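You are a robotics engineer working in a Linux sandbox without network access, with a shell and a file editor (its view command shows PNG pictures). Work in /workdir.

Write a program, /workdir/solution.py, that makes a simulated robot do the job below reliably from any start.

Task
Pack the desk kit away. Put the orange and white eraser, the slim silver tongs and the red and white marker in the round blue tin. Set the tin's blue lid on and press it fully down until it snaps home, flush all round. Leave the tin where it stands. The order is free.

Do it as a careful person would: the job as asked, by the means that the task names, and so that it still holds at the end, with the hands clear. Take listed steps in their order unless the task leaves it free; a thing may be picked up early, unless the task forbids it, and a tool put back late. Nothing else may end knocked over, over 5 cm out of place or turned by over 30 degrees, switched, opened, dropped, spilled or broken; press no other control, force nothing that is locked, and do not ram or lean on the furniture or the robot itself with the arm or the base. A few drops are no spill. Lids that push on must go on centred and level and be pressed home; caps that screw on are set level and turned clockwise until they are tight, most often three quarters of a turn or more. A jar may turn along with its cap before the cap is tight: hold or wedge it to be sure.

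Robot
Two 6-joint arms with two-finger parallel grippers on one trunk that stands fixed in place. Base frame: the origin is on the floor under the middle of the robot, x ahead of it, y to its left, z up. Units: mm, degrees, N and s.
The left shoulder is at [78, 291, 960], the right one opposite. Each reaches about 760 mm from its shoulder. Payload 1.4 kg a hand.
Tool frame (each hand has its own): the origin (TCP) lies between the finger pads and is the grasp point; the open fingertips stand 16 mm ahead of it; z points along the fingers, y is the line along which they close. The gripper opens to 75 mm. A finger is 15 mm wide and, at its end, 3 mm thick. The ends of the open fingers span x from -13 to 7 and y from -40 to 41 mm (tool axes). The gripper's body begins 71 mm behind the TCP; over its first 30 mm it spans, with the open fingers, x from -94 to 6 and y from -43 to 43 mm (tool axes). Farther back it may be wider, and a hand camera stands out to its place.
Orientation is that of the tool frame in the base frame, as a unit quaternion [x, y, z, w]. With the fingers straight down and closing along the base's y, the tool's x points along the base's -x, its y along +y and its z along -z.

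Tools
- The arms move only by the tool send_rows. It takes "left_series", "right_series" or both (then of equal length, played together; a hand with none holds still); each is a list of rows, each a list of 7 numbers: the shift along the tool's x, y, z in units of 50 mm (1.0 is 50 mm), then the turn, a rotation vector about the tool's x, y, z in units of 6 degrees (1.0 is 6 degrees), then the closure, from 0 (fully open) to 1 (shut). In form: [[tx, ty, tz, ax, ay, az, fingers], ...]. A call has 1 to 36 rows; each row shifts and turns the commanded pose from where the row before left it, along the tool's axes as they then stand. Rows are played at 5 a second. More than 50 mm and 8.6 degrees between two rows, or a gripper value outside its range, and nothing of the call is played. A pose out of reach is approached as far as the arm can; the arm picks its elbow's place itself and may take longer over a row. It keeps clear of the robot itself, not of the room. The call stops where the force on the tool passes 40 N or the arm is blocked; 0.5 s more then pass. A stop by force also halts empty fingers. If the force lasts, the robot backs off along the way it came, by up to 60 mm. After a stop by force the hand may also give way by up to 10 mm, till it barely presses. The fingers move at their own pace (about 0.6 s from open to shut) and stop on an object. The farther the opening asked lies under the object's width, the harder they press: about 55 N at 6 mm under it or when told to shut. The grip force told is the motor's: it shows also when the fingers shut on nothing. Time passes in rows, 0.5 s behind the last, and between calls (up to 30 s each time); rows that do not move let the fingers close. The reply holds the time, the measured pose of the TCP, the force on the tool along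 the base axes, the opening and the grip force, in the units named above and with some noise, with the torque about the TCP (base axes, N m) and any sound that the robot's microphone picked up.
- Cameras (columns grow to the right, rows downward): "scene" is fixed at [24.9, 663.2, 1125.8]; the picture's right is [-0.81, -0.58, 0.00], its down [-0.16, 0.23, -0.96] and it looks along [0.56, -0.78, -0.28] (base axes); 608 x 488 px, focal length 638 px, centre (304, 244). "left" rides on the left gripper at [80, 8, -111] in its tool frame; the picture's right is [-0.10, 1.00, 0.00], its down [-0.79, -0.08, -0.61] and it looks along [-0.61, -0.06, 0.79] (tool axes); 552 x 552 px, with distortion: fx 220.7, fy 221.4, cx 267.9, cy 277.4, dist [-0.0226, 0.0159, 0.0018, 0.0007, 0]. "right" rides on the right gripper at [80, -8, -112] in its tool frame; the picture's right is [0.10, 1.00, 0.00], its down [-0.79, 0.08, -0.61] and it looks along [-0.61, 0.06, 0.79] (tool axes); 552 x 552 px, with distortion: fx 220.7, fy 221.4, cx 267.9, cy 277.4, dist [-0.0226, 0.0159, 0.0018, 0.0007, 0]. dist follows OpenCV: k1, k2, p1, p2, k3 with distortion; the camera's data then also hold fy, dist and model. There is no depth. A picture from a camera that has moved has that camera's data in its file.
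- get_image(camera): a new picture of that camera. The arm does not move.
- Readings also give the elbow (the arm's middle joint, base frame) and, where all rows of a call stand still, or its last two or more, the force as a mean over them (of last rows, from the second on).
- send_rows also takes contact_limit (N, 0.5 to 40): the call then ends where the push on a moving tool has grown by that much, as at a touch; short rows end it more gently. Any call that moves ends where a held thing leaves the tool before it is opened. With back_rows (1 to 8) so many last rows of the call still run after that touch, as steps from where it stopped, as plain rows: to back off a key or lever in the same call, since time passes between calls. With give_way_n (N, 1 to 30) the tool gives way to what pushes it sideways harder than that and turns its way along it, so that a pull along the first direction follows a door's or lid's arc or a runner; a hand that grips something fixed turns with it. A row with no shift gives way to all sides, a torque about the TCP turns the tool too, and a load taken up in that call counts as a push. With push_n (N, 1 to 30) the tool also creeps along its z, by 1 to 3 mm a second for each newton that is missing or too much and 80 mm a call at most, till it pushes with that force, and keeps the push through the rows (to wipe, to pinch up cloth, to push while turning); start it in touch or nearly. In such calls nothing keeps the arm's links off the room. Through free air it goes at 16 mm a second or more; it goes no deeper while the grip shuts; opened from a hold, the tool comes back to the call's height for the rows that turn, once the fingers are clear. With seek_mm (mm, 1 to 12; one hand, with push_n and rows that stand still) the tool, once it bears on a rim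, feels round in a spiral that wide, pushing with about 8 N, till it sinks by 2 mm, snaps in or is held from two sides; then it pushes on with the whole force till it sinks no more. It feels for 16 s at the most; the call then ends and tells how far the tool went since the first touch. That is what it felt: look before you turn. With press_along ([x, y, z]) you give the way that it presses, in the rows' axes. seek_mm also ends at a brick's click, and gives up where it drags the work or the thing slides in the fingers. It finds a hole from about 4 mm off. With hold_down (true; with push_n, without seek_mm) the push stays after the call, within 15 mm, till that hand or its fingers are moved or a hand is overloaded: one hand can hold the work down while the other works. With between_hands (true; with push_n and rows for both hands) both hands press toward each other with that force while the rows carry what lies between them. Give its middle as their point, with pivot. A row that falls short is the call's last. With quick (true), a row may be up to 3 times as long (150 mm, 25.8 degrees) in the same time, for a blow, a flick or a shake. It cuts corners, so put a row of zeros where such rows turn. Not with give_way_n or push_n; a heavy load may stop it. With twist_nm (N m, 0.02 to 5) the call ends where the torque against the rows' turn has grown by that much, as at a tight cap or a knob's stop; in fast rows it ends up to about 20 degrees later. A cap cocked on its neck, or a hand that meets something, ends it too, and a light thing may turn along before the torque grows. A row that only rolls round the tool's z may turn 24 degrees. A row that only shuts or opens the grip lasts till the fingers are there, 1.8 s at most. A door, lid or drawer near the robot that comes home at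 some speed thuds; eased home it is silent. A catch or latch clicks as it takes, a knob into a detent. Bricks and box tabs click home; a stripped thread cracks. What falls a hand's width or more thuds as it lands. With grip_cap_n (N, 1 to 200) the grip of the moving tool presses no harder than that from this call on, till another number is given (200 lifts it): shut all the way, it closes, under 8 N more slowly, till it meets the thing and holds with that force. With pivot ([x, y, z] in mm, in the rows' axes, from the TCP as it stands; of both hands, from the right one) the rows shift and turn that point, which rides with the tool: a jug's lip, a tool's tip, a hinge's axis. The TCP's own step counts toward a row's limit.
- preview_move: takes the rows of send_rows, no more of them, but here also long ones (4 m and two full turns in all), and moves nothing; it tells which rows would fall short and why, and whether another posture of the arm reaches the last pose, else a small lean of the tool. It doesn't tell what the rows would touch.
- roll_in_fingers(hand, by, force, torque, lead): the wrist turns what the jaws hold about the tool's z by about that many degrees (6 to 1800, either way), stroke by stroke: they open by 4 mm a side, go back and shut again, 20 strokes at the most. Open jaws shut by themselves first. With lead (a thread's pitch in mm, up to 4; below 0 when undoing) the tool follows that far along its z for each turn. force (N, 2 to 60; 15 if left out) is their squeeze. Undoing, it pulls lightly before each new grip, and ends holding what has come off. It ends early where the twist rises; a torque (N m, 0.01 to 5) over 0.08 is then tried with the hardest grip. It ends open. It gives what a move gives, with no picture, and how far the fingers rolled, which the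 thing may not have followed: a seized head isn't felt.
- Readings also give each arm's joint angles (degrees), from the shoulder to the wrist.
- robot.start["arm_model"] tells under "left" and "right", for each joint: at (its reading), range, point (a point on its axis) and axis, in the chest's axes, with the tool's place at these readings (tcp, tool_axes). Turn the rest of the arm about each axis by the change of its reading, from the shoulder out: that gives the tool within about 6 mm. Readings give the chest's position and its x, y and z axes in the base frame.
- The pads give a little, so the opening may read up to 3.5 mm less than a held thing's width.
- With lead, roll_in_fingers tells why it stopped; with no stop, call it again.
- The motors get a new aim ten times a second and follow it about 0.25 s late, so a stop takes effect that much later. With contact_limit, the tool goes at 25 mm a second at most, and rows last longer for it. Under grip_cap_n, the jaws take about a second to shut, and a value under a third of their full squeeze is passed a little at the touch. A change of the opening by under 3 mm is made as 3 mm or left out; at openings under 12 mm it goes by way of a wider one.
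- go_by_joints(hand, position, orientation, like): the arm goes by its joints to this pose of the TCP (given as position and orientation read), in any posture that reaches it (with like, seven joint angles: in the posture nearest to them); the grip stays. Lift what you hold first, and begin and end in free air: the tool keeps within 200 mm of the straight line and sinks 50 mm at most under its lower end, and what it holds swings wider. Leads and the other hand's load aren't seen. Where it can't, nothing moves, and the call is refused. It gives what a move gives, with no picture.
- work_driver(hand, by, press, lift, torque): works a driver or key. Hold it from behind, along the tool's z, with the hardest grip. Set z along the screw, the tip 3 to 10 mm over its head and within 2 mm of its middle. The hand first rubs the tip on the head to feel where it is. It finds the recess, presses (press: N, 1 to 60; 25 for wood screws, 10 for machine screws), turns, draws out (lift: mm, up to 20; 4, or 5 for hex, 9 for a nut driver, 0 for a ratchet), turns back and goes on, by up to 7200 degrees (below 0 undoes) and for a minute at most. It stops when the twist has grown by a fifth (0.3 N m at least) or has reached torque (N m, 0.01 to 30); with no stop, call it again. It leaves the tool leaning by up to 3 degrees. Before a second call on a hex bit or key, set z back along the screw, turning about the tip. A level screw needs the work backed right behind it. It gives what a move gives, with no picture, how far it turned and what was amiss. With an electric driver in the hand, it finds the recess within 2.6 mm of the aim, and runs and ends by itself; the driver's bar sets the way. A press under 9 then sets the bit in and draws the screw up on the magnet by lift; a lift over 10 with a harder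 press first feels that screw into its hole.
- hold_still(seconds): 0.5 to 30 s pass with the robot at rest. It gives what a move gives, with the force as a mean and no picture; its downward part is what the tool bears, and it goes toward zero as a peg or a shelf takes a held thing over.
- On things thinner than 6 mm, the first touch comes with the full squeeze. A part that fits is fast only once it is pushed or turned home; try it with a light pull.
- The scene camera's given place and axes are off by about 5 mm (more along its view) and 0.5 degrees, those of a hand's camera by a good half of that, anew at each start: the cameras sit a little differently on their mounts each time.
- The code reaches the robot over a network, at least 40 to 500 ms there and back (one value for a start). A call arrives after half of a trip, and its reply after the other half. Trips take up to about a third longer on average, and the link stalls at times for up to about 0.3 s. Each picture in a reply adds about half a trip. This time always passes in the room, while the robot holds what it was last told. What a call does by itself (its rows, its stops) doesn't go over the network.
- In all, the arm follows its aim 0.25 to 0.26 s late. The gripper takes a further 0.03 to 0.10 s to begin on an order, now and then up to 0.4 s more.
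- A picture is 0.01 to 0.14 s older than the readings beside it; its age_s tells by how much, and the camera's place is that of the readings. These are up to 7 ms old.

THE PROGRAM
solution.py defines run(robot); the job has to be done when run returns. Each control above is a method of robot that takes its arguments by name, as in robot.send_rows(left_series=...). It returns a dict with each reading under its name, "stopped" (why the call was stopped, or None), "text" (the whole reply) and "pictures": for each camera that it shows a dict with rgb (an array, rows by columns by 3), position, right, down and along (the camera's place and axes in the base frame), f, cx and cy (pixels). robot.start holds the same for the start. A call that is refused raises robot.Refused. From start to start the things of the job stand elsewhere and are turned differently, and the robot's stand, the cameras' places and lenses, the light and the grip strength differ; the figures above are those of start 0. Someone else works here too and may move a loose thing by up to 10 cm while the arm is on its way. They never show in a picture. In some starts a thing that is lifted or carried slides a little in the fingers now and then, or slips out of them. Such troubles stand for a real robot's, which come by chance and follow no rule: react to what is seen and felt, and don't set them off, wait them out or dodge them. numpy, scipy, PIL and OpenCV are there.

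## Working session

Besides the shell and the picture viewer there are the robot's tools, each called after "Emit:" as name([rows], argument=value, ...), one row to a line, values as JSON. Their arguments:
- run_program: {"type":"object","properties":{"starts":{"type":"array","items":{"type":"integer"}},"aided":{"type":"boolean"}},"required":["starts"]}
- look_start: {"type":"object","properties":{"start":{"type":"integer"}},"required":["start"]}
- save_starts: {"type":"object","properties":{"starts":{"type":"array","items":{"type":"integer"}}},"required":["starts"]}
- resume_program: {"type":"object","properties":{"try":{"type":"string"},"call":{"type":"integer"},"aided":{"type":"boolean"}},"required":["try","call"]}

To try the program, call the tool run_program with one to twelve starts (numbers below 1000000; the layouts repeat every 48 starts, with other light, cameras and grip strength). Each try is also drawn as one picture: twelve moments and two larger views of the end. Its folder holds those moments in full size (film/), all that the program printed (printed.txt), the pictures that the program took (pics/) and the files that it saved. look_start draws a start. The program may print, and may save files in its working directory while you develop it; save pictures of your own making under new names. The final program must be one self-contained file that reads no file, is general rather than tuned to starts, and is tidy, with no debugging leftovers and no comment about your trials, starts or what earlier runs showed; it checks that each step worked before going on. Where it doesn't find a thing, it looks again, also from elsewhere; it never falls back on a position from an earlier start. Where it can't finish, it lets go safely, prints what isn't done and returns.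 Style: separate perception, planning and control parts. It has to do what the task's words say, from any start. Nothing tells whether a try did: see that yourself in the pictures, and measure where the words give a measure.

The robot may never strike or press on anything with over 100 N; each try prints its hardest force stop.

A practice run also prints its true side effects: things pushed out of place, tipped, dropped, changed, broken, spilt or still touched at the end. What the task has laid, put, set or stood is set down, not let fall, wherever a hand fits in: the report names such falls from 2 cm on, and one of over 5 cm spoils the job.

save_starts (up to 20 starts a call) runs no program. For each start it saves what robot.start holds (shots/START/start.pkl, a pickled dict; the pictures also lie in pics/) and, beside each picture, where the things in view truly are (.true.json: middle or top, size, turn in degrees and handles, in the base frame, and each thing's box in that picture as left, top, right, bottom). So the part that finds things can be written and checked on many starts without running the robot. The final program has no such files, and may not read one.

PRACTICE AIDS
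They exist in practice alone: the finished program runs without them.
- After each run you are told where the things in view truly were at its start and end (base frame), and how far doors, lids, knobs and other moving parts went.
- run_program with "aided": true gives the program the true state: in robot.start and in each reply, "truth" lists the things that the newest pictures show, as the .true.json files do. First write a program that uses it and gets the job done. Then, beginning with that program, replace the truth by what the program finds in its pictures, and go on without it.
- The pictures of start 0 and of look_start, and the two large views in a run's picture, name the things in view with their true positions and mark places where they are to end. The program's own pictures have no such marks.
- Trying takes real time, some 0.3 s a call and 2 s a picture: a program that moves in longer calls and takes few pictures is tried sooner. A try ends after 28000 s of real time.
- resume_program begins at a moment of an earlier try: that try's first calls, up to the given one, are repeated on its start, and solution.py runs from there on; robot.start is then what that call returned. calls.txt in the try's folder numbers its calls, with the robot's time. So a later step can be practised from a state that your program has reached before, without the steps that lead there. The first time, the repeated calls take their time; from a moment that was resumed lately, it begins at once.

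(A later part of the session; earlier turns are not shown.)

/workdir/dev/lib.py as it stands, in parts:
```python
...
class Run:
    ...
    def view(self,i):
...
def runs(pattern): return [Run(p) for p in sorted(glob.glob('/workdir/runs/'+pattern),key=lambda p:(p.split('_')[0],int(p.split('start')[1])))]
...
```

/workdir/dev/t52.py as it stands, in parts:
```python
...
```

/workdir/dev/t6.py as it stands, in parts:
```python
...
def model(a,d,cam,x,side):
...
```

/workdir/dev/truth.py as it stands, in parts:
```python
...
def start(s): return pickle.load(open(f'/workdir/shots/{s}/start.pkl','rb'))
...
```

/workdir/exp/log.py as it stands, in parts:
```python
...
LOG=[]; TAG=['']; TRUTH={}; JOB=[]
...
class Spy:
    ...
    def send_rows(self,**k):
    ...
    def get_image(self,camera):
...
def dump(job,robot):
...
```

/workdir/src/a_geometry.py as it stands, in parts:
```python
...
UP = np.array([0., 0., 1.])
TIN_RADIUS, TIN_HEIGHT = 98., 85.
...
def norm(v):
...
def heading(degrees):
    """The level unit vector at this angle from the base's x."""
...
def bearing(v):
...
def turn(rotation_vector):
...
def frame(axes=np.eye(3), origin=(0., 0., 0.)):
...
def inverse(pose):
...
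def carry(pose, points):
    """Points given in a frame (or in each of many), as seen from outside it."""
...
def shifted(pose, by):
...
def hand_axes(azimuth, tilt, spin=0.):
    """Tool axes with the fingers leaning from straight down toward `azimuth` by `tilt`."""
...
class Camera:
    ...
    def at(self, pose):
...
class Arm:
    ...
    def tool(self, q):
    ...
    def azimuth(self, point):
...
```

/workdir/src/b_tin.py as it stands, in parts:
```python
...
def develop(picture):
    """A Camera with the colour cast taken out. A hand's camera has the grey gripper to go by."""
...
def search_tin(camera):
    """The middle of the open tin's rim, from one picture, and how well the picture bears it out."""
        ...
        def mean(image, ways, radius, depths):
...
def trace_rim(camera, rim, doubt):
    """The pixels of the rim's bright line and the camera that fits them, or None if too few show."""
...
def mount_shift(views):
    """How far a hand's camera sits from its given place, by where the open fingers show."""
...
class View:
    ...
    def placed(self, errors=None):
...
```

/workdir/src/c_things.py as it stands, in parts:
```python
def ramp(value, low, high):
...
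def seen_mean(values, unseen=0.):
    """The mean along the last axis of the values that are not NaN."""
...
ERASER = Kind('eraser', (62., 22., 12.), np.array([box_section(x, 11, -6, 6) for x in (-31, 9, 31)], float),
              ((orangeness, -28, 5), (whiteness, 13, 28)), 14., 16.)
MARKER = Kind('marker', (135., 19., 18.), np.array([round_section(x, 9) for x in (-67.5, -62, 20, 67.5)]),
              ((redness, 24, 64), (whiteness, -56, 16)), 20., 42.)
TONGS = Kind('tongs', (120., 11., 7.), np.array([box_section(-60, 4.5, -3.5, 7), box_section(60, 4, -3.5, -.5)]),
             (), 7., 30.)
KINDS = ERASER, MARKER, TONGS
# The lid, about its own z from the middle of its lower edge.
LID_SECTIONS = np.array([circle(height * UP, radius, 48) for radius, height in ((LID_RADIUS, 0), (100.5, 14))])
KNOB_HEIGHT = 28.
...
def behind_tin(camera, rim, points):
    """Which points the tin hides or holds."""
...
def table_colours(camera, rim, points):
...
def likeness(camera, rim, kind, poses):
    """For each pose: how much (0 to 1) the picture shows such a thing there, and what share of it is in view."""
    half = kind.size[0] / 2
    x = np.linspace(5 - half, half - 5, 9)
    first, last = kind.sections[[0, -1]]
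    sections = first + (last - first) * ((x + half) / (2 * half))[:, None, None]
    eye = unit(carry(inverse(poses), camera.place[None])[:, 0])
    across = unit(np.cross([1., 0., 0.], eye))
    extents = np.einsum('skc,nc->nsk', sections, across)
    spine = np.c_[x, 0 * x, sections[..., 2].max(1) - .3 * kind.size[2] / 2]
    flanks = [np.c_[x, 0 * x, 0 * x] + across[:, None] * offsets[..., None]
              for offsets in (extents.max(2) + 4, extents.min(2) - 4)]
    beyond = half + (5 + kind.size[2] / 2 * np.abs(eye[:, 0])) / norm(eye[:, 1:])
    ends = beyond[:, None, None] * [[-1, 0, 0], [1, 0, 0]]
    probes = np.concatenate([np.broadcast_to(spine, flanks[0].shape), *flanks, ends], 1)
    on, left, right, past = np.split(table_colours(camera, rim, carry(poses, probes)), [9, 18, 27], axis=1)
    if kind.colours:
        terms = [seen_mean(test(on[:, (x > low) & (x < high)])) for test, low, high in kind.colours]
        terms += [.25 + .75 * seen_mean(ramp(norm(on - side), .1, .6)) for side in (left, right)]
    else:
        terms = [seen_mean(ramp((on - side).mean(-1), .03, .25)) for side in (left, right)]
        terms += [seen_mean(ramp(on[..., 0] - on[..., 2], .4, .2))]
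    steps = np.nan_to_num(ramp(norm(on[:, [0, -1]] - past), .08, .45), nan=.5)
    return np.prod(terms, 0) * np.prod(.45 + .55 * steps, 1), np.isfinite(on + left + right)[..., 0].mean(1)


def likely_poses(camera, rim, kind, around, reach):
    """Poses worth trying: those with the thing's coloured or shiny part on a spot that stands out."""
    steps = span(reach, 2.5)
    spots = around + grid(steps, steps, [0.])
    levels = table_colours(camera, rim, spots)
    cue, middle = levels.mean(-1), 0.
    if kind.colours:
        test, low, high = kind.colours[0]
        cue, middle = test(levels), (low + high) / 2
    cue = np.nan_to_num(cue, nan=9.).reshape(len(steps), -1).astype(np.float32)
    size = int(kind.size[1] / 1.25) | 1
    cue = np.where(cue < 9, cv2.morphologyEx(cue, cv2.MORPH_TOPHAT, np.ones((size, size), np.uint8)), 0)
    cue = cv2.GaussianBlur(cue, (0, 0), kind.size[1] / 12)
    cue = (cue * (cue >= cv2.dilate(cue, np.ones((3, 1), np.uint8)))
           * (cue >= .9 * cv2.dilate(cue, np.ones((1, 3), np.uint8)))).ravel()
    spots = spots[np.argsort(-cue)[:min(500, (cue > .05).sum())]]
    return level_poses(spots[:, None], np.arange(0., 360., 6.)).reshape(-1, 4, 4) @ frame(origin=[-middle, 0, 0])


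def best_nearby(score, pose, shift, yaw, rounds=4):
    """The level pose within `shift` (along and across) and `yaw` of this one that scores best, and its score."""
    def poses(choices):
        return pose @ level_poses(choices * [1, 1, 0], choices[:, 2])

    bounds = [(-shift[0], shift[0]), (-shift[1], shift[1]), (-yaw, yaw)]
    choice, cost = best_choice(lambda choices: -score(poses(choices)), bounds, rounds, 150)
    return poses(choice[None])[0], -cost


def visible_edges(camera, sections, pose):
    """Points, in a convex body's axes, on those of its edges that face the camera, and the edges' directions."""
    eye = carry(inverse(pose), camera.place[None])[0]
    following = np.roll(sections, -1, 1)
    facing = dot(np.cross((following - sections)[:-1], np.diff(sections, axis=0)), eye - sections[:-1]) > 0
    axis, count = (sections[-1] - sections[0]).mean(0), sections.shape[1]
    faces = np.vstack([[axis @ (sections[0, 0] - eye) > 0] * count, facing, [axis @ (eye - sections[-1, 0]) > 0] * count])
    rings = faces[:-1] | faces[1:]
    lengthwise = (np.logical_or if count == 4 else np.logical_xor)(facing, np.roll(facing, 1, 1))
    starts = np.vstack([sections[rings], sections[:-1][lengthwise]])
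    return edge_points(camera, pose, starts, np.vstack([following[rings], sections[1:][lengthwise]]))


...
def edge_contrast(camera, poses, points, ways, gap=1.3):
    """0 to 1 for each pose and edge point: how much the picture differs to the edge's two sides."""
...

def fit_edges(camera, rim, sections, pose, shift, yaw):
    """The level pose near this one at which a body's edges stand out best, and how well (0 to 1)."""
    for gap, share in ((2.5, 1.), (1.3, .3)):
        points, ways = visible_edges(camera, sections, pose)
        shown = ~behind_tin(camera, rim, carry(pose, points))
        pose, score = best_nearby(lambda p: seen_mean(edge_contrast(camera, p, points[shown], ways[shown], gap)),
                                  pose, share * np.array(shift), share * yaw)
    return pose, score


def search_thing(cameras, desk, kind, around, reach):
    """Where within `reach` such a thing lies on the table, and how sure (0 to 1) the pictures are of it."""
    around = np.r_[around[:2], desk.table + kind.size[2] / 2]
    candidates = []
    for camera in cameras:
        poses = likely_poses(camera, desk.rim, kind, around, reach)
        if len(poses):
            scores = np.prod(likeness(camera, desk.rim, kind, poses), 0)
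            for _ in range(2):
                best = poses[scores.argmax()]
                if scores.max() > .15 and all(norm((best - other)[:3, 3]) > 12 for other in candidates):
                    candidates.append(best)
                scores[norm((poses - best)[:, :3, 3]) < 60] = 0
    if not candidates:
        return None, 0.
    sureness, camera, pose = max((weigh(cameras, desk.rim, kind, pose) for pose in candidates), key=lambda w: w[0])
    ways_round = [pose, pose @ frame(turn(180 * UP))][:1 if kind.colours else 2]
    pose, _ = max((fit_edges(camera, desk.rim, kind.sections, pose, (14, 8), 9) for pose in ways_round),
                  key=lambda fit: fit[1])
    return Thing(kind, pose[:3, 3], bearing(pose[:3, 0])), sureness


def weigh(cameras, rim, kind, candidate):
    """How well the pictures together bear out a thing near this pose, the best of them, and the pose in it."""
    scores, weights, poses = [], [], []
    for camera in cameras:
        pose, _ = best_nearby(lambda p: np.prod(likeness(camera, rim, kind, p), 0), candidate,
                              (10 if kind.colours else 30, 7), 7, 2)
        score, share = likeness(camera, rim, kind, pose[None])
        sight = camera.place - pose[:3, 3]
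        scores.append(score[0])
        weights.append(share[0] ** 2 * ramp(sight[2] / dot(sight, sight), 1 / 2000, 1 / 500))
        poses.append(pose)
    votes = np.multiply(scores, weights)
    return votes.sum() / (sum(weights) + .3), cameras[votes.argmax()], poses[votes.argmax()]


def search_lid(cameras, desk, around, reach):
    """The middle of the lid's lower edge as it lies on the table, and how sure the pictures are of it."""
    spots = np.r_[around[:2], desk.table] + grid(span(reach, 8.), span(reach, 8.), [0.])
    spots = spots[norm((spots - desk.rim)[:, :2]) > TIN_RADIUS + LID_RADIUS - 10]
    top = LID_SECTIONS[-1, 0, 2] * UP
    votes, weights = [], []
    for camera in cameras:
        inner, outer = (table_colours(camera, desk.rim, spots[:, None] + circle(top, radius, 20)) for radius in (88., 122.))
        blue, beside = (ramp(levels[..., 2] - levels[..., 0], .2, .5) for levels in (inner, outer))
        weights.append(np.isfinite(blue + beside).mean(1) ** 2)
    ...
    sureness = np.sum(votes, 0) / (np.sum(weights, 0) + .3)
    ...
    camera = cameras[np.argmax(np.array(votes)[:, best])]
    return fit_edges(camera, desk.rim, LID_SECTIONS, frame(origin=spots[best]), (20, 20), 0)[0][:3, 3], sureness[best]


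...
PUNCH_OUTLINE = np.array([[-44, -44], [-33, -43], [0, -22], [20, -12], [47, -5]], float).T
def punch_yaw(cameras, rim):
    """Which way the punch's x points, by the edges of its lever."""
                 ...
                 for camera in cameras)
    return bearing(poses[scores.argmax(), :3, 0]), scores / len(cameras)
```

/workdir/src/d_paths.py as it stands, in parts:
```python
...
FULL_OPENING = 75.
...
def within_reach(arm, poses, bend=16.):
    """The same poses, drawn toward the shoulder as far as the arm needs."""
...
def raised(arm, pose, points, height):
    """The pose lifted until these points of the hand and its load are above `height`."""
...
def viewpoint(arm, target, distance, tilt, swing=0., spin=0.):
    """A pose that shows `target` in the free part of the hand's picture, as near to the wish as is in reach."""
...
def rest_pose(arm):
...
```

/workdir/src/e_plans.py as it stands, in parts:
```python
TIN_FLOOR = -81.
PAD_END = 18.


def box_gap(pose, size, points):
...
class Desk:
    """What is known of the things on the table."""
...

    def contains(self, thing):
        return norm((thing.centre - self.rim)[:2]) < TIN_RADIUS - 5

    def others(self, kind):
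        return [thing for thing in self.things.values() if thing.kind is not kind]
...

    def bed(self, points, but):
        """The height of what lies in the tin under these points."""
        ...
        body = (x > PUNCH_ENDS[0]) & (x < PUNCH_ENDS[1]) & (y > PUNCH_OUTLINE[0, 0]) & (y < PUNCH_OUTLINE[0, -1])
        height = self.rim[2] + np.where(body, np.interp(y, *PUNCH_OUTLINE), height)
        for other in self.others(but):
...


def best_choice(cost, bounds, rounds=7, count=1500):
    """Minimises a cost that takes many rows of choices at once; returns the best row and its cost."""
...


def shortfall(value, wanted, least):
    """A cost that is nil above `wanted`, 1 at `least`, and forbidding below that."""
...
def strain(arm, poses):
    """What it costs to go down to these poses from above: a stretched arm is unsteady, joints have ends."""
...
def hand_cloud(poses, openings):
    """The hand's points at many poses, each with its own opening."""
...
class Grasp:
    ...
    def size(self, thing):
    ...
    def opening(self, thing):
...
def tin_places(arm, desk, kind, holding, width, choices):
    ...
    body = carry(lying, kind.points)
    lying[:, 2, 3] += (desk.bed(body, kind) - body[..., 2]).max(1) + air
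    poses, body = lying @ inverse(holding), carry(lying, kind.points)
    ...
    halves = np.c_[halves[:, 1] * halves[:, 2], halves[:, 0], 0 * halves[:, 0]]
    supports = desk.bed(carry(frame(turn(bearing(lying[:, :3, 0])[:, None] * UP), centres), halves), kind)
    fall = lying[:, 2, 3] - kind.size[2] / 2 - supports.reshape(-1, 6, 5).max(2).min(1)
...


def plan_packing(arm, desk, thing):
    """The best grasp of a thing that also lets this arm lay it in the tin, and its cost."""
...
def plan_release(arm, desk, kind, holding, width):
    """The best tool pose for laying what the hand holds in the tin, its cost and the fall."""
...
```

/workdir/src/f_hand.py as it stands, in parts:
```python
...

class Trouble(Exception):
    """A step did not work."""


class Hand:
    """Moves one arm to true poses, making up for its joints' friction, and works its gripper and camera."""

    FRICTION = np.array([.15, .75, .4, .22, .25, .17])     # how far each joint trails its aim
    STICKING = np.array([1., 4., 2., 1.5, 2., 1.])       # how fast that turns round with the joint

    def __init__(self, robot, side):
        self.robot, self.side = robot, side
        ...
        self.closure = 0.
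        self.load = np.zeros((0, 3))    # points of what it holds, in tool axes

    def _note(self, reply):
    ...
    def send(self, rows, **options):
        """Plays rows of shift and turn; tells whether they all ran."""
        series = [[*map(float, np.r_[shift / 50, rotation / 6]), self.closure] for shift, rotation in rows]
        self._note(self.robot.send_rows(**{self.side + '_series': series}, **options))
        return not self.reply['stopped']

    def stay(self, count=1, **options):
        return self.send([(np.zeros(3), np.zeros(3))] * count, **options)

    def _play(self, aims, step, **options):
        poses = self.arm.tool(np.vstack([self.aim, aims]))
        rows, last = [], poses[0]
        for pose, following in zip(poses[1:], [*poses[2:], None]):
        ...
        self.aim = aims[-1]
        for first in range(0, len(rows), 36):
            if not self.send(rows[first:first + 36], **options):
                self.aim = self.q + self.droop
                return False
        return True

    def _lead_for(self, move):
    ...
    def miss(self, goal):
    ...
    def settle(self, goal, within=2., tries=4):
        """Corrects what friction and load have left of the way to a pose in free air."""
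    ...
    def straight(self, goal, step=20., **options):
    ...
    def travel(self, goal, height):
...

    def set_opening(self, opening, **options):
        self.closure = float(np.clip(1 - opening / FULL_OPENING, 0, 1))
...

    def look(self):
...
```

View /tmp/m1.png

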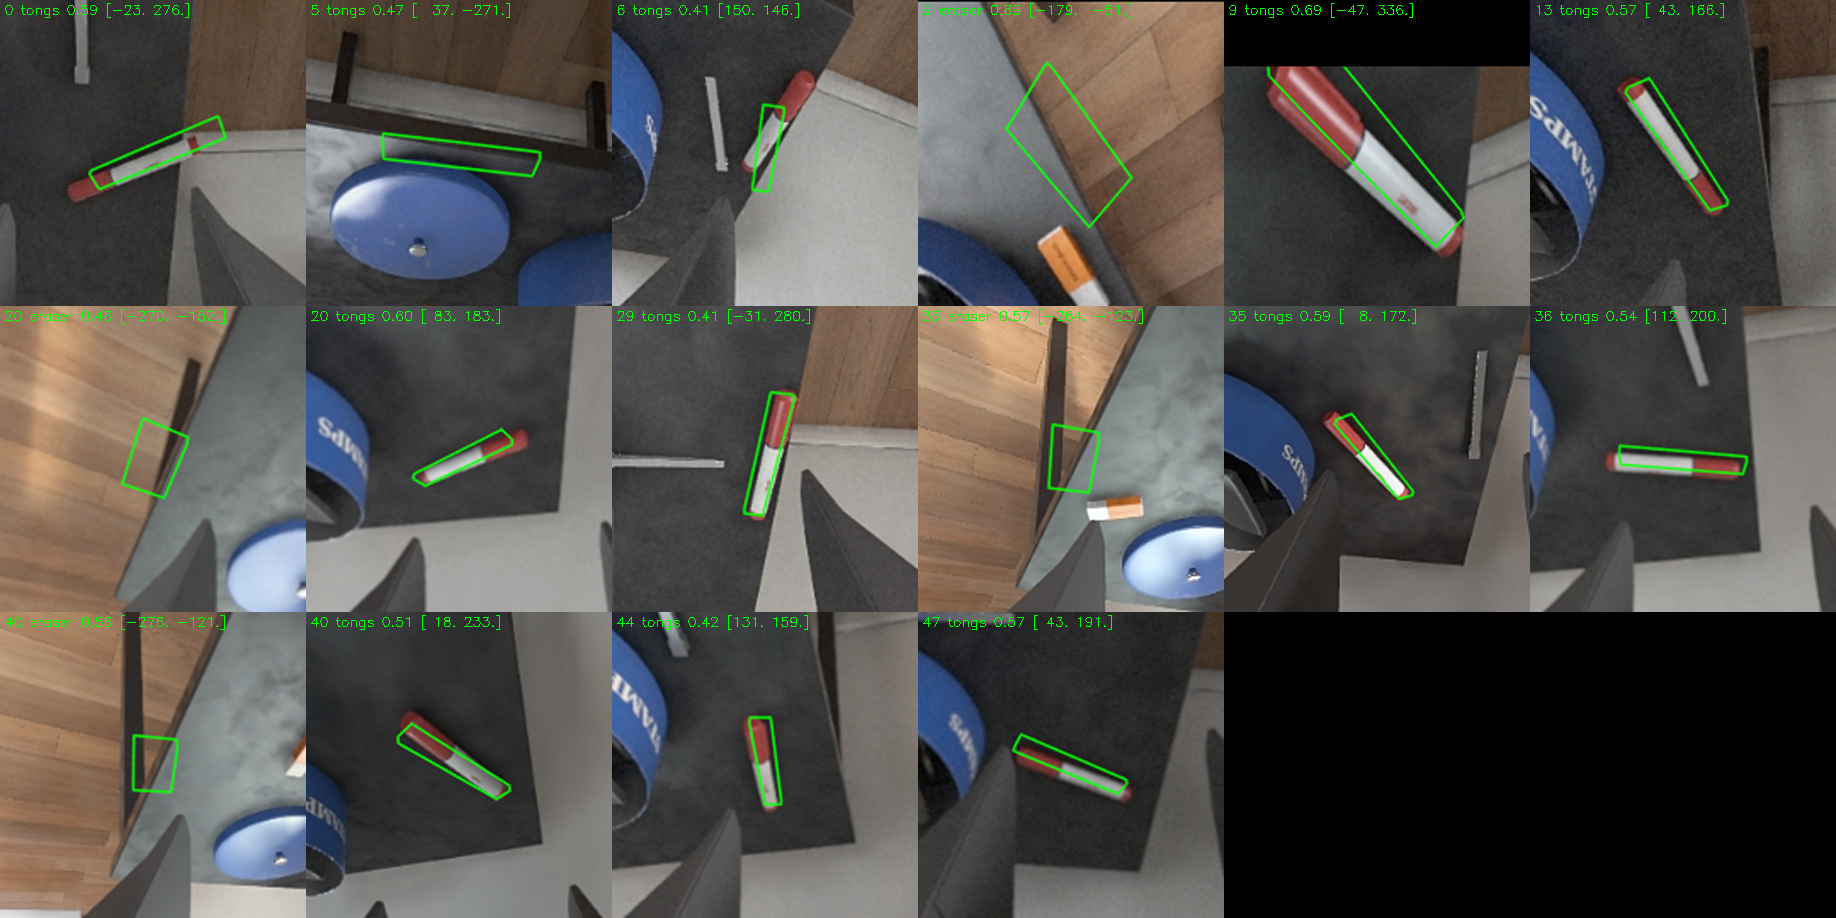

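```bash
cd /workdir; python3 - <<'E'
p='src/c_things.py'; s=open(p).read()
a=s.index("    spine = np.c_[x, 0 * x, sections"); b=s.index("def likely_poses(")
s=s[:a]+'''    spine = np.c_[x, 0 * x, sections[..., 2].max(1) - kind.size[2] / 4]
    inner = [spine + side * kind.size[1] / 5 * across[:, None] * [1, 1, 0] for side in (1, -1)]
    outer = [spine * [1, 0, 0] + across[:, None] * offsets[..., None] for offsets in (extents.max(2) + 4, extents.min(2) - 4)]
    beyond = half + (5 + kind.size[2] / 2 * np.abs(eye[:, 0])) / norm(eye[:, 1:])
    probes = np.concatenate([*inner, *outer, beyond[:, None, None] * [[-1, 0, 0], [1, 0, 0]]], 1)
    levels = table_colours(camera, rim, carry(poses, probes))
    on, beside = (levels[:, first:first + 18].reshape(-1, 2, 9, 3) for first in (0, 18))
    if kind.colours:
        terms = [seen_mean(test(on[:, :, (x > low) & (x < high)])) for test, low, high in kind.colours]
        terms += [.25 + .75 * seen_mean(ramp(norm(on - beside), .1, .6))]
    else:
        terms = [seen_mean(ramp((on - beside).mean(-1), .03, .25)), seen_mean(ramp(on[..., 0] - on[..., 2], .4, .2)) ** 2]
    ends = np.nan_to_num(ramp(norm(on[:, :, [0, -1]].mean(1) - levels[:, 36:]), .08, .45), nan=.5)
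    return np.prod(terms + [.45 + .55 * ends], (0, 2)), np.isfinite(on + beside).mean((1, 2, 3))


'''+s[b:]
open(p,'w').write(s)
E
cd dev; time python3 t52.py
```

```text
  0 | eraser 0.93   -0.3   0.7   -0.8 f0.18 | marker 0.85   -1.1   8.0   -0.2 f0.00 | tongs 0.75   -0.8  -4.6   -1.1 f0.43 | lid 0.81 [-2.4 -0.9] | punch 0.0 0.55 0.40
  5 | eraser 0.86   -1.2  -0.9    0.1 f0.20 | marker 0.65    0.8   5.4   -0.5 f0.00 | tongs 0.74    4.8  -2.1   -0.6 f0.49 | lid 0.83 [0.8 0.9] | punch 1.5 0.57 0.39
  6 | eraser 0.88   -0.6  -0.8   -1.6 f0.11 | marker 0.83    2.1  -2.3   -0.5 f0.00 | tongs 0.87   -0.7  -3.4    0.0 f0.23 | lid 0.74 [-1.2 -1.3] | punch -0.0 0.53 0.36
  9 | eraser 0.89    2.4   1.2    1.6 f0.23 | marker 0.87   -4.8   4.9   -0.6 f0.00 | tongs 0.89    0.8  -0.8   -1.2 f0.39 | lid 0.82 [ 2.4 -2.1] | punch 0.0 0.68 0.47
 13 | eraser 0.93   -2.3  -2.4   -0.9 f0.13 | marker 0.86    5.2   2.2   -1.5 f0.00 | tongs 0.85    3.6  -1.7   -1.6 f0.28 | lid 0.85 [-3.6 -2.5] | punch 0.0 0.55 0.38
 20 | eraser 0.92   -4.1  -0.2    0.4 f0.14 | marker 0.62    3.2  -3.0    0.2 f0.00 | tongs 0.89   -3.4   0.7   -0.2 f0.48 | lid 0.75 [ 1.1 -2.5] | punch 1.5 0.61 0.41
 29 | eraser 0.86    1.6   3.1   -0.6 f0.16 | marker 0.85    0.2  -4.5   -0.0 f0.00 | tongs 0.85    4.9   0.6   -0.6 f0.21 | lid 0.72 [ 0.9 -0.4] | punch 1.5 0.61 0.40
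 35 | eraser 0.72    1.6   0.1    0.1 f0.25 | marker 0.88   -2.1   1.2   -0.2 f0.00 | tongs 0.84   -2.7  -2.4    0.8 f0.28 | lid 0.81 [ 0.2 -0.2] | punch 1.5 0.63 0.44
 36 | eraser 0.93   -0.4   0.7   -0.3 f0.21 | marker 0.80    3.2  -0.5   -1.1 f0.00 | tongs 0.90    1.1   2.8    0.2 f0.34 | lid 0.74 [ 2.5 -0.6] | punch 1.5 0.55 0.40
 40 | eraser 0.84   -3.9  -2.2   -0.5 f0.18 | marker 0.83   -1.8  -1.7   -0.4 f0.00 | tongs 0.78   -1.9   2.2   -1.0 f0.32 | lid 0.83 [-1.  -1.9] | punch 1.5 0.64 0.44
 44 | eraser 0.93    0.2   0.6   -0.2 f0.16 | marker 0.80   -0.4  -0.8   -0.6 f0.00 | tongs 0.92   -0.1  -2.1    0.1 f0.23 | lid 0.72 [ 2.7 -1.1] | punch 1.5 0.59 0.42
 47 | eraser 0.88   -3.0  -0.0    0.3 f0.20 | marker 0.80    0.8   0.6    1.3 f0.00 | tongs 0.93    0.1   2.1    0.0 f0.41 | lid 0.77 [ 4.4 -1.3] | punch 0.0 0.52 0.39
real	3m13.418s
user	3m28.707s
sys	0m15.466s
```

```bash
cd /workdir
python3 - <<'E'
p='src/c_things.py'; s=open(p).read()
a=s.index("def best_nearby("); b=s.index("def visible_edges(")
s=s[:a]+'''def best_nearby(score, pose, reach, rounds=4):
    """The best-scoring pose within these shifts along, and turns about, this pose's axes, and its score."""
    def poses(choices):
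        return pose @ frame(turn(choices[:, 3:]), choices[:, :3])

    choice, cost = best_choice(lambda choices: -score(poses(choices)), np.outer(reach, [-1, 1]), rounds, 150)
    return poses(choice[None])[0], -cost


'''+s[b:]
a=s.index("def fit_edges("); b=s.index("def search_thing(")
s=s[:a]+'''def fit_edges(camera, rim, sections, pose, reach):
    """The pose within `reach` of this one at which a body's edges stand out best, and how well (0 to 1)."""
    for gap, share in ((2.5, 1.), (1.3, .3)):
        points, ways = visible_edges(camera, sections, pose)
        shown = ~behind_tin(camera, rim, carry(pose, points))
        pose, score = best_nearby(lambda p: seen_mean(edge_contrast(camera, p, points[shown], ways[shown], gap)),
                                  pose, share * np.array(reach), 2 * np.count_nonzero(reach) - 2)
    return pose, score


'''+s[b:]
s=s.replace("kind.sections, pose, (14, 8), 9)","kind.sections, pose, (14, 8, 0, 0, 0, 9))")
s=s.replace("(10 if kind.colours else 30, 7), 7, 2)","(10 if kind.colours else 30, 7, 0, 0, 0, 7), 2)")
s=s.replace("frame(origin=spots[best]), (20, 20), 0)","frame(origin=spots[best]), (20, 20, 0, 0, 0, 0))")
s=s.replace("    return bearing(poses[scores.argmax(), :3, 0]), scores / len(cameras)","    return bearing(poses[scores.argmax(), :3, 0])")
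s=s.replace("KINDS = ERASER, MARKER, TONGS","KINDS = MARKER, ERASER, TONGS")
open(p,'w').write(s)

p='src/e_plans.py'; s=open(p).read()
a=s.index("        height = self.rim[2] + np.where(body"); b=s.index("def best_choice(")
s=s[:a]+'''        return self.rim[2] + np.where(body, np.interp(y, *PUNCH_OUTLINE), height)


'''+s[b:]
s=s.replace("def bed(self, points, but):","def bed(self, points):").replace("desk.bed(body, kind)","desk.bed(body)").replace("centres), halves), kind)","centres), halves))")
s=s.replace('''    def contains(self, thing):
        return norm((thing.centre - self.rim)[:2]) < TIN_RADIUS - 5

''','')
s+='''

def knob_grip(lid, azimuth, tilt):
    """The tool pose that has the lid's knob between the ends of the fingers."""
    axes = hand_axes(azimuth, tilt)
    return frame(axes, carry(lid, KNOB_HEIGHT * UP[None])[0] - axes @ [-2., 0., 7.])


def plan_lid(arm, desk, lid):
    """The best grip on the knob of the lid at this pose that also lets this arm set it on the tin, and its cost."""
    def cost(choices):
        tilt, swing = choices.T
        taking = knob_grip(lid, arm.azimuth(lid[:3, 3]) + swing, tilt)
        setting = knob_grip(frame(origin=desk.rim), arm.azimuth(desk.rim), tilt)
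        cloud = hand_cloud(taking, KNOB_OPENING)
        gaps = replace(desk, lid=None).gap(cloud, None).min(1)
        return (.5 * strain(arm, taking) + strain(arm, setting) + ((tilt - 20) / 45) ** 2 + (swing / 40) ** 2
                + shortfall(gaps, 15, 4) + shortfall(cloud[..., 2].min(1) - desk.table, 14, 6))

    (tilt, swing), value = best_choice(cost, [(5, 56), (-40, 40)], 4, 100)
    return knob_grip(lid, arm.azimuth(lid[:3, 3]) + swing, tilt), value


def lid_setting(arm, rim, holding):
    """A function that gives the tool pose for the held lid so far outward, so high, and with its near edge so low."""
    out = heading(arm.azimuth(rim))
    facing = turn(UP * (bearing(out) - bearing(inverse(holding)[:3, 1]) + 90))

    def pose(outward, height, lean):
        return frame(turn(lean * np.cross(out, UP)) @ facing, rim + outward * out + height * UP) @ inverse(holding)

    return pose
'''
s=s.replace("PAD_END = 18.\n","PAD_END = 18.\nKNOB_OPENING = 50.\n")
open(p,'w').write(s)

p='src/f_hand.py'; s=open(p).read()
s=s.replace('''        self._note(self.robot.send_rows(**{self.side + '_series': series}, **options))
        return not self.reply['stopped']
''','''        self._note(self.robot.send_rows(**{self.side + '_series': series}, **options))
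        self.heard_snap |= 'snap' in self.reply['text']
        if self.reply['stopped']:
            self.aim = self.q + self.droop
        if len(self.load) and (self.opening < 2 or 'left the tool' in str(self.reply['stopped'])):
            self.load = NOTHING
            raise Trouble('it slipped out of the fingers')
        return not self.reply['stopped']
''')
s=s.replace('''        for first in range(0, len(rows), 36):
            if not self.send(rows[first:first + 36], **options):
                self.aim = self.q + self.droop
                return False
        return True
''','''        return all(self.send(rows[first:first + 36], **options) for first in range(0, len(rows), 36))
''')
s=s.replace("        self.load = np.zeros((0, 3))    # points of what it holds, in tool axes\n","        self.load = NOTHING             # points of what it holds, in tool axes\n        self.heard_snap = False\n")
s=s.replace('class Trouble(Exception):','NOTHING = np.zeros((0, 3))\n\n\nclass Trouble(Exception):')
s=s.replace('''    def set_opening(self''','''    def rise(self, by, step=15.):
        self.straight(within_reach(self.arm, shifted(self.pose, by * UP)), step)

    def press(self, force):
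        """Leans on what it touches with about this force, straight down."""
        pose = self.arm.tool(self.q)
        sinking = np.array([(pose - self.arm.tool(self.q + .01 * e))[2, 3] for e in np.eye(6)]) / np.radians(.01) / 1000
        self._play((self.q + self.droop + np.degrees(force * sinking / self.STIFFNESS))[None], 10.)
        self.stay(2)

    def set_opening(self''')
s=s.replace("    def __init__(self, robot, side):","    def __init__(self, robot, side):",1).replace("# how fast that turns round with the joint\n","# how fast that turns round with the joint\n    STIFFNESS = np.array([80., 80., 80., 10., 10., 10.])    # N m per radian\n")
open(p,'w').write(s)
E
cat > src/g_job.py <<'E'


# ======================================================================================
# The job
# ======================================================================================

# Views of the tin that between them turn every joint: distance, tilt, swing and spin.
TIN_VIEWS = [(330, 15, 0, 10), (330, 35, -50, -35), (260, 30, 0, -65), (240, 40, -25, -10),
             (230, 45, 0, 0), (220, 40, 25, 20), (330, 35, 50, 35), (260, 30, 0, 65)]
# Views of the table: the direction from the tin (0 is away from the robot), how far out, and spin.
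TABLE_VIEWS = {'left': [(80, 250, 0), (125, 260, 20), (180, 190, -20)], 'right': [(180, 190, 20), (-110, 245, 0)]}
# The way onto the tin: how far outward the lid is, how high above the rim, and how low its near edge.
# That edge goes over the rim first and is drawn against the wall, which centres the lid.
LID_WAY = [(-7, -4, 4), (-3, -5, 4), (4, -5, 4), (4, -8, 2), (3, -12, 0), (2, -18, 0)]
SURE = .5
INFEASIBLE = 40.


class Job:
    """The steps of the job, each with its own check."""

    def __init__(self, robot):
        self.robot = robot
        self.hands = [Hand(robot, side) for side in ('left', 'right')]
        self.desk = None
        self.scene_pose = None

    # Looking

    def make_way_for(self, hand):
        for other in self.hands:
            if other is not hand and norm(other.miss(rest_pose(other.arm))) > 50:
                other.travel(rest_pose(other.arm), self.desk.safe_height + 15)

    def look_at(self, hand, target, distance, tilt, swing=0., spin=0.):
        self.make_way_for(hand)
        pose = viewpoint(hand.arm, target, distance, tilt, swing, spin)
        hand.travel(raised(hand.arm, pose, hand.points, self.desk.safe_height + 15), self.desk.safe_height + 10)
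        hand.stay()
        return hand.look()

    def nearest_hand(self, point):
        return min(self.hands, key=lambda hand: norm(point - hand.arm.base))

    def scene(self):
        camera = develop(self.robot.get_image(camera='scene')['pictures']['scene'])
        return camera if self.scene_pose is None else camera.at(self.scene_pose)

    def find_tin(self):
        rim, score = search_tin(develop(self.robot.start['pictures']['scene']))
        self.desk = Desk(rim, things={})

    def calibrate(self, hand, doubt):
        """Learns the arm's errors from views of the tin's rim; returns these views."""
        views, sightings = [], {}

        def sight(index, degrees):
            traced = trace_rim(views[index].placed(), self.desk.rim, degrees)
            if traced:
                sightings[index] = views[index], traced[0]
            return traced

        def fit():
            self.desk.rim, misfits = calibrate(hand.arm, list(sightings.values()), self.desk.rim, doubt)
            return misfits

        for wish in TIN_VIEWS:
            views.append(self.look_at(hand, self.desk.rim, *wish))
            if sight(len(views) - 1, 9. if sightings else 15.):
                fit()
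        hand.arm.mount_shift = mount_shift(views)
        fit()
        for index in range(len(views)):
            sight(index, 4.)
        misfits = fit()
        note('cal', hand.side, sorted(sightings), misfits.round(2).tolist(), self.desk.rim, hand.arm.mount_shift)
        return [view.placed() for view in views]

    def survey(self, hand, spin_by=0.):
        rim = self.desk.rim
        return [self.look_at(hand, rim + out * heading(bearing(rim) + way) - TIN_HEIGHT * UP, 330, 5, 0, spin + spin_by).placed()
                for way, out, spin in TABLE_VIEWS[hand.side]]

    def learn_the_desk(self):
        self.find_tin()
        of_tin, of_table = [], []
        for hand, doubt in zip(self.hands, (40., 0.)):
            tag('cal')
            of_tin += self.calibrate(hand, doubt)
            tag('survey')
            of_table += self.survey(hand)
        desk = self.desk
        desk.punch_yaw = punch_yaw(of_tin, desk.rim)
        traced = trace_rim(self.scene(), desk.rim, 3.)
        self.scene_pose = traced and traced[1].pose
        for kind in KINDS:
            thing, sureness = search_thing(of_table, desk, kind, desk.rim, 480)
            note('found', kind.name, sureness)
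            if sureness > SURE:
                desk.things[kind] = thing
        lid, sureness = search_lid(of_table, desk, desk.rim, 450)
        desk.lid = lid if sureness > SURE else None

    def locate(self, kind, near):
        """Looks for a thing on the table: first near where it last was, then everywhere, then from elsewhere."""
        tag('locate')
        hand = self.nearest_hand(near)
        looks = [(lambda: [self.look_at(hand, near, 320, 5, 0, spin).placed() for spin in (-25, 25)], near, 220)]
        looks += [(lambda by=by: [c for h in self.hands for c in self.survey(h, by)], self.desk.rim, 480) for by in (0, -40)]
        for take_pictures, around, reach in looks:
            thing, sureness = search_thing(take_pictures(), self.desk, kind, around, reach)
            note('locate', kind.name, sureness, thing and thing.centre)
            if sureness > SURE:
                return thing
        raise Trouble('it is not to be seen on the table')

    # Packing

    def choose_grasp(self, thing):
        best = None, None, INFEASIBLE
        for hand in sorted(self.hands, key=lambda hand: norm(thing.centre - hand.arm.base)):
            grasp, cost = plan_packing(hand.arm, self.desk, thing)
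            note('plan', hand.side, cost, grasp)
            if cost < best[2]:
                best = hand, grasp, cost
            if cost < 1.5:
                break
        if best[0] is None:
            raise Trouble('neither hand can take it')
        return best[:2]

    def take(self, hand, grasp, thing):
        """Lifts a thing off the table and returns its pose in the tool's axes."""
        kind, desk = thing.kind, self.desk
        self.make_way_for(hand)
        hand.set_opening(grasp.opening(thing)[0])
        hand.travel(within_reach(hand.arm, shifted(grasp.pose(thing)[0], 45 * UP)), desk.safe_height)
        hand.stay()
        tag('hover ' + kind.name)
        seen, sureness = search_thing([hand.look().placed()], desk, kind, thing.centre, 60)
        note('hover', sureness, seen and (seen.centre - thing.centre, seen.yaw - thing.yaw))
        if sureness < .3 or norm(seen.centre - thing.centre) > 20:
            raise Trouble('it no longer lies where it did')
        seen.yaw = thing.yaw + (seen.yaw - thing.yaw + 90) % 180 - 90
        if abs(seen.yaw - thing.yaw) > 12:
            raise Trouble('it has been turned')
        goal = grasp.pose(seen)[0]
        hand.straight(shifted(goal, 12 * UP), 10)
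        hand.settle(shifted(goal, 12 * UP))
        hand.straight(shifted(goal, (-8 if kind is TONGS else -4) * UP), 5)
        note('down', hand.miss(goal))
        hand.set_opening(0)
        hand.stay()
        note('shut', hand.opening, hand.miss(goal))
        width = grasp.size(thing)[1]
        if not width - 7 < hand.opening < width + 4:
            raise Trouble('the fingers did not close on it')
        holding = grasp.holding(seen)[0]
        hand.load = carry(holding, kind.points)
        hand.rise(50)
        tag('held ' + kind.name)
        hand.look()
        check_held(hand, kind, holding)
        return holding

    def lay_in_tin(self, hand, kind, holding):
        desk = self.desk
        goal, cost, fall = plan_release(hand.arm, desk, kind, holding, hand.opening)
        note('release', cost, fall, (inverse(desk.punch) @ goal @ holding)[:3, 3])
        if cost > INFEASIBLE:
            raise Trouble('it cannot be laid in the tin as it is held')
        hand.travel(raised(hand.arm, goal, hand.points, desk.rim[2] + 20), desk.safe_height)
        hand.stay()
        tag('over ' + kind.name)
        hand.look()
        check_held(hand, kind, holding)
        hand.straight(shifted(goal, 22 * UP), 10)
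        hand.settle(shifted(goal, 22 * UP))
        for height in (8, -4):
            hand.straight(shifted(goal, height * UP), 5)
            note('lower', height, hand.miss(goal))
            if hand.miss(goal)[2] + height < -6:
                break
        tag('set ' + kind.name)
        hand.look()
        check_held(hand, kind, holding)
        hand.load = NOTHING
        hand.set_opening(hand.opening + 9)
        hand.stay(2)
        hand.rise(70, 12)

    def pack(self, kind, near):
        thing = self.desk.things.pop(kind, None) or self.locate(kind, near)
        near[:] = thing.centre
        hand, grasp = self.choose_grasp(thing)
        holding = self.take(hand, grasp, thing)
        self.lay_in_tin(hand, kind, holding)
        tag('inside ' + kind.name)
        hand.set_opening(FULL_OPENING)
        for spin in (-60, 60):
            self.look_at(hand, self.desk.rim - 20 * UP, 230, 25, 0, spin)
        check_inside(self.desk)

    # The lid

    def take_lid(self):
        desk = self.desk
        if desk.lid is None:
            tag('locate lid')
            lid, sureness = search_lid([c for h in self.hands for c in self.survey(h)], desk, desk.rim, 450)
            if sureness < SURE:
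                raise Trouble('the lid is not to be seen on the table')
            desk.lid = lid
        lid, desk.lid = frame(origin=desk.lid), None
        cost, hand, goal = min(((cost, hand, goal) for hand in self.hands for goal, cost in [plan_lid(hand.arm, desk, lid)]),
                               key=lambda plan: plan[0])
        note('lid plan', hand.side, cost, np.degrees(np.arccos(-goal[2, 2])))
        self.make_way_for(hand)
        hand.set_opening(KNOB_OPENING)
        hand.travel(within_reach(hand.arm, shifted(goal, 50 * UP)), desk.safe_height)
        hand.stay()
        tag('hover lid')
        seen, score = fit_edges(hand.look().placed(), desk.rim, LID_SECTIONS, lid, (15, 15, 0, 0, 0, 0))
        note('hover lid', score, (seen - lid)[:3, 3])
        if score < .45:
            raise Trouble('the lid no longer lies where it did')
        goal = shifted(goal, (seen - lid)[:3, 3])
        hand.straight(shifted(goal, 12 * UP), 10)
        hand.settle(shifted(goal, 12 * UP))
        hand.straight(shifted(goal, -2 * UP), 5)
        hand.set_opening(0)
        hand.stay(2)
        note('shut', hand.opening, hand.miss(goal))
        if not 15 < hand.opening < 24:
            raise Trouble('the fingers did not close on the knob')
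        holding = inverse(hand.pose) @ seen
        holding[1, 3] -= carry(holding, KNOB_HEIGHT * UP[None])[0, 1]
        hand.load = carry(holding, LID_SECTIONS[0])
        hand.rise(40)
        tag('held lid')
        hand.look()
        check_held(hand, None, holding)
        return hand, holding

    def close(self):
        desk = self.desk
        hand, holding = self.take_lid()
        setting = lid_setting(hand.arm, desk.rim, holding)
        hand.travel(within_reach(hand.arm, setting(-7, 28, 0)), desk.rim[2] + 28)
        hand.stay()
        tag('over lid')
        hand.look()
        self.scene()
        check_held(hand, None, holding)
        hand.straight(setting(-7, 14, 4), 10)
        hand.settle(setting(-7, 14, 4))
        tag('near lid')
        hand.look()
        check_held(hand, None, holding)
        hand.heard_snap = False
        for step in LID_WAY:
            hand.straight(setting(*step), 4)
            note('way', step, hand.miss(setting(*step)))
        tag('on lid')
        hand.look()
        check_held(hand, None, holding)
        for force in (5, 12, 20, 28):
            was = hand.heard_snap
            hand.press(force)
            note('press', force, hand.miss(setting(0, -14, 0)), hand.reply[hand.side + '_wrist_force'])
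            if was:
                break
        tag('pressed lid')
        hand.look()
        check_held(hand, None, holding)
        hand.straight(hand.pose)
        hand.load = NOTHING
        hand.set_opening(KNOB_OPENING)
        hand.rise(70)
        tag('closed')
        self.look_at(hand, desk.rim, 260, 40)
        self.make_way_for(None)
        self.scene()
        check_closed(desk)

    def attempt(self, name, step):
        for _ in range(4):
            try:
                step()
                return True
            except Trouble as trouble:
                print(f'{name}: {trouble}')
                for hand in self.hands:
                    if hand.closure > 0:
                        hand.load = NOTHING
                        hand.set_opening(min(hand.opening + 12, FULL_OPENING))
                        hand.rise(max(self.desk.safe_height - hand.pose[2, 3], 10))
                        hand.set_opening(FULL_OPENING)
        return False

    def run(self):
        self.learn_the_desk()
        for kind in KINDS:
            near = self.desk.rim - TIN_HEIGHT * UP
            self.attempt(kind.name, lambda: self.pack(kind, near))
        self.attempt('lid', self.close)
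E
cat >> exp/log.py <<'E'
NAMES={'eraser':'eraser','marker':'marker pen','tongs':'stamp tongs','lid':'lid'}
def tag(t): TAG[0]=t
def note(*a): print(f'[{getattr(JOB[0].robot,"time",0):.0f}]',*[round(float(x),2) if isinstance(x,(float,np.floating)) else x for x in a])
def off(): return JOB[0].desk.rim-np.r_[JOB[1],810.]
def check_held(hand,kind,holding):
    n=NAMES[kind.name if kind else 'lid']; t=LOG[-1]['truth'].get(n); P=hand.pose@holding
    LOG[-1 if LOG[-1]['side']!='scene' else -2].update(holding=holding)
    if not t: return note('   truth: not in view')
    c=P[:3,3]+(17*P[:3,2] if not kind else -2.5*P[:3,2] if kind is TONGS else 0); out=heading(hand.arm.azimuth(c))
    e=np.array(t['centre'])+off()-c; e=np.array([e@out,e@np.cross(UP,out),e[2]])
    tin=TRUTH['stamp tin']
    note('   truth',TAG[0],'true-model(out,left,up)',e,'tilt',t['tilt'],'model tilt',np.degrees(np.arccos(min(1,abs(P[2,2])))),'z',t['foot_top_z'],*(['rel tin',np.array(t['centre'][:2])-tin['centre'][:2],'tin moved',np.array(tin['centre'][:2])-JOB[1]] if not kind else []))
def check_inside(desk):
    for n in ('marker pen','eraser','stamp tongs'):
        t=TRUTH.get(n); 
        if t:
            p=(inverse(desk.punch)@np.r_[np.array(t['centre'])+off(),1])[:3]
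            if norm(p[:2])<100: note('   inside',n,p,'yaw',t['yaw'],'tilt',t['tilt'],t['foot_top_z'],'(seen)' if any(n in e['truth'] for e in LOG[-2:]) else '(NOT seen)')
def check_closed(desk):
    t=TRUTH['lid']; note('   closed',t['centre'],t['tilt'],t['foot_top_z'],TRUTH['stamp tin']['centre'])
E
cat > exp/e9.py <<'E'
def run(robot):
    robot=Spy(robot); j=Job(robot); JOB[:]=[j,np.array(TRUTH['stamp tin']['centre'][:2]) if TRUTH else np.zeros(2)]
    try: j.run()
    finally: dump(j,robot)
E
./build.sh exp/log.py exp/e9.py
```

```text
1561 solution.py
```

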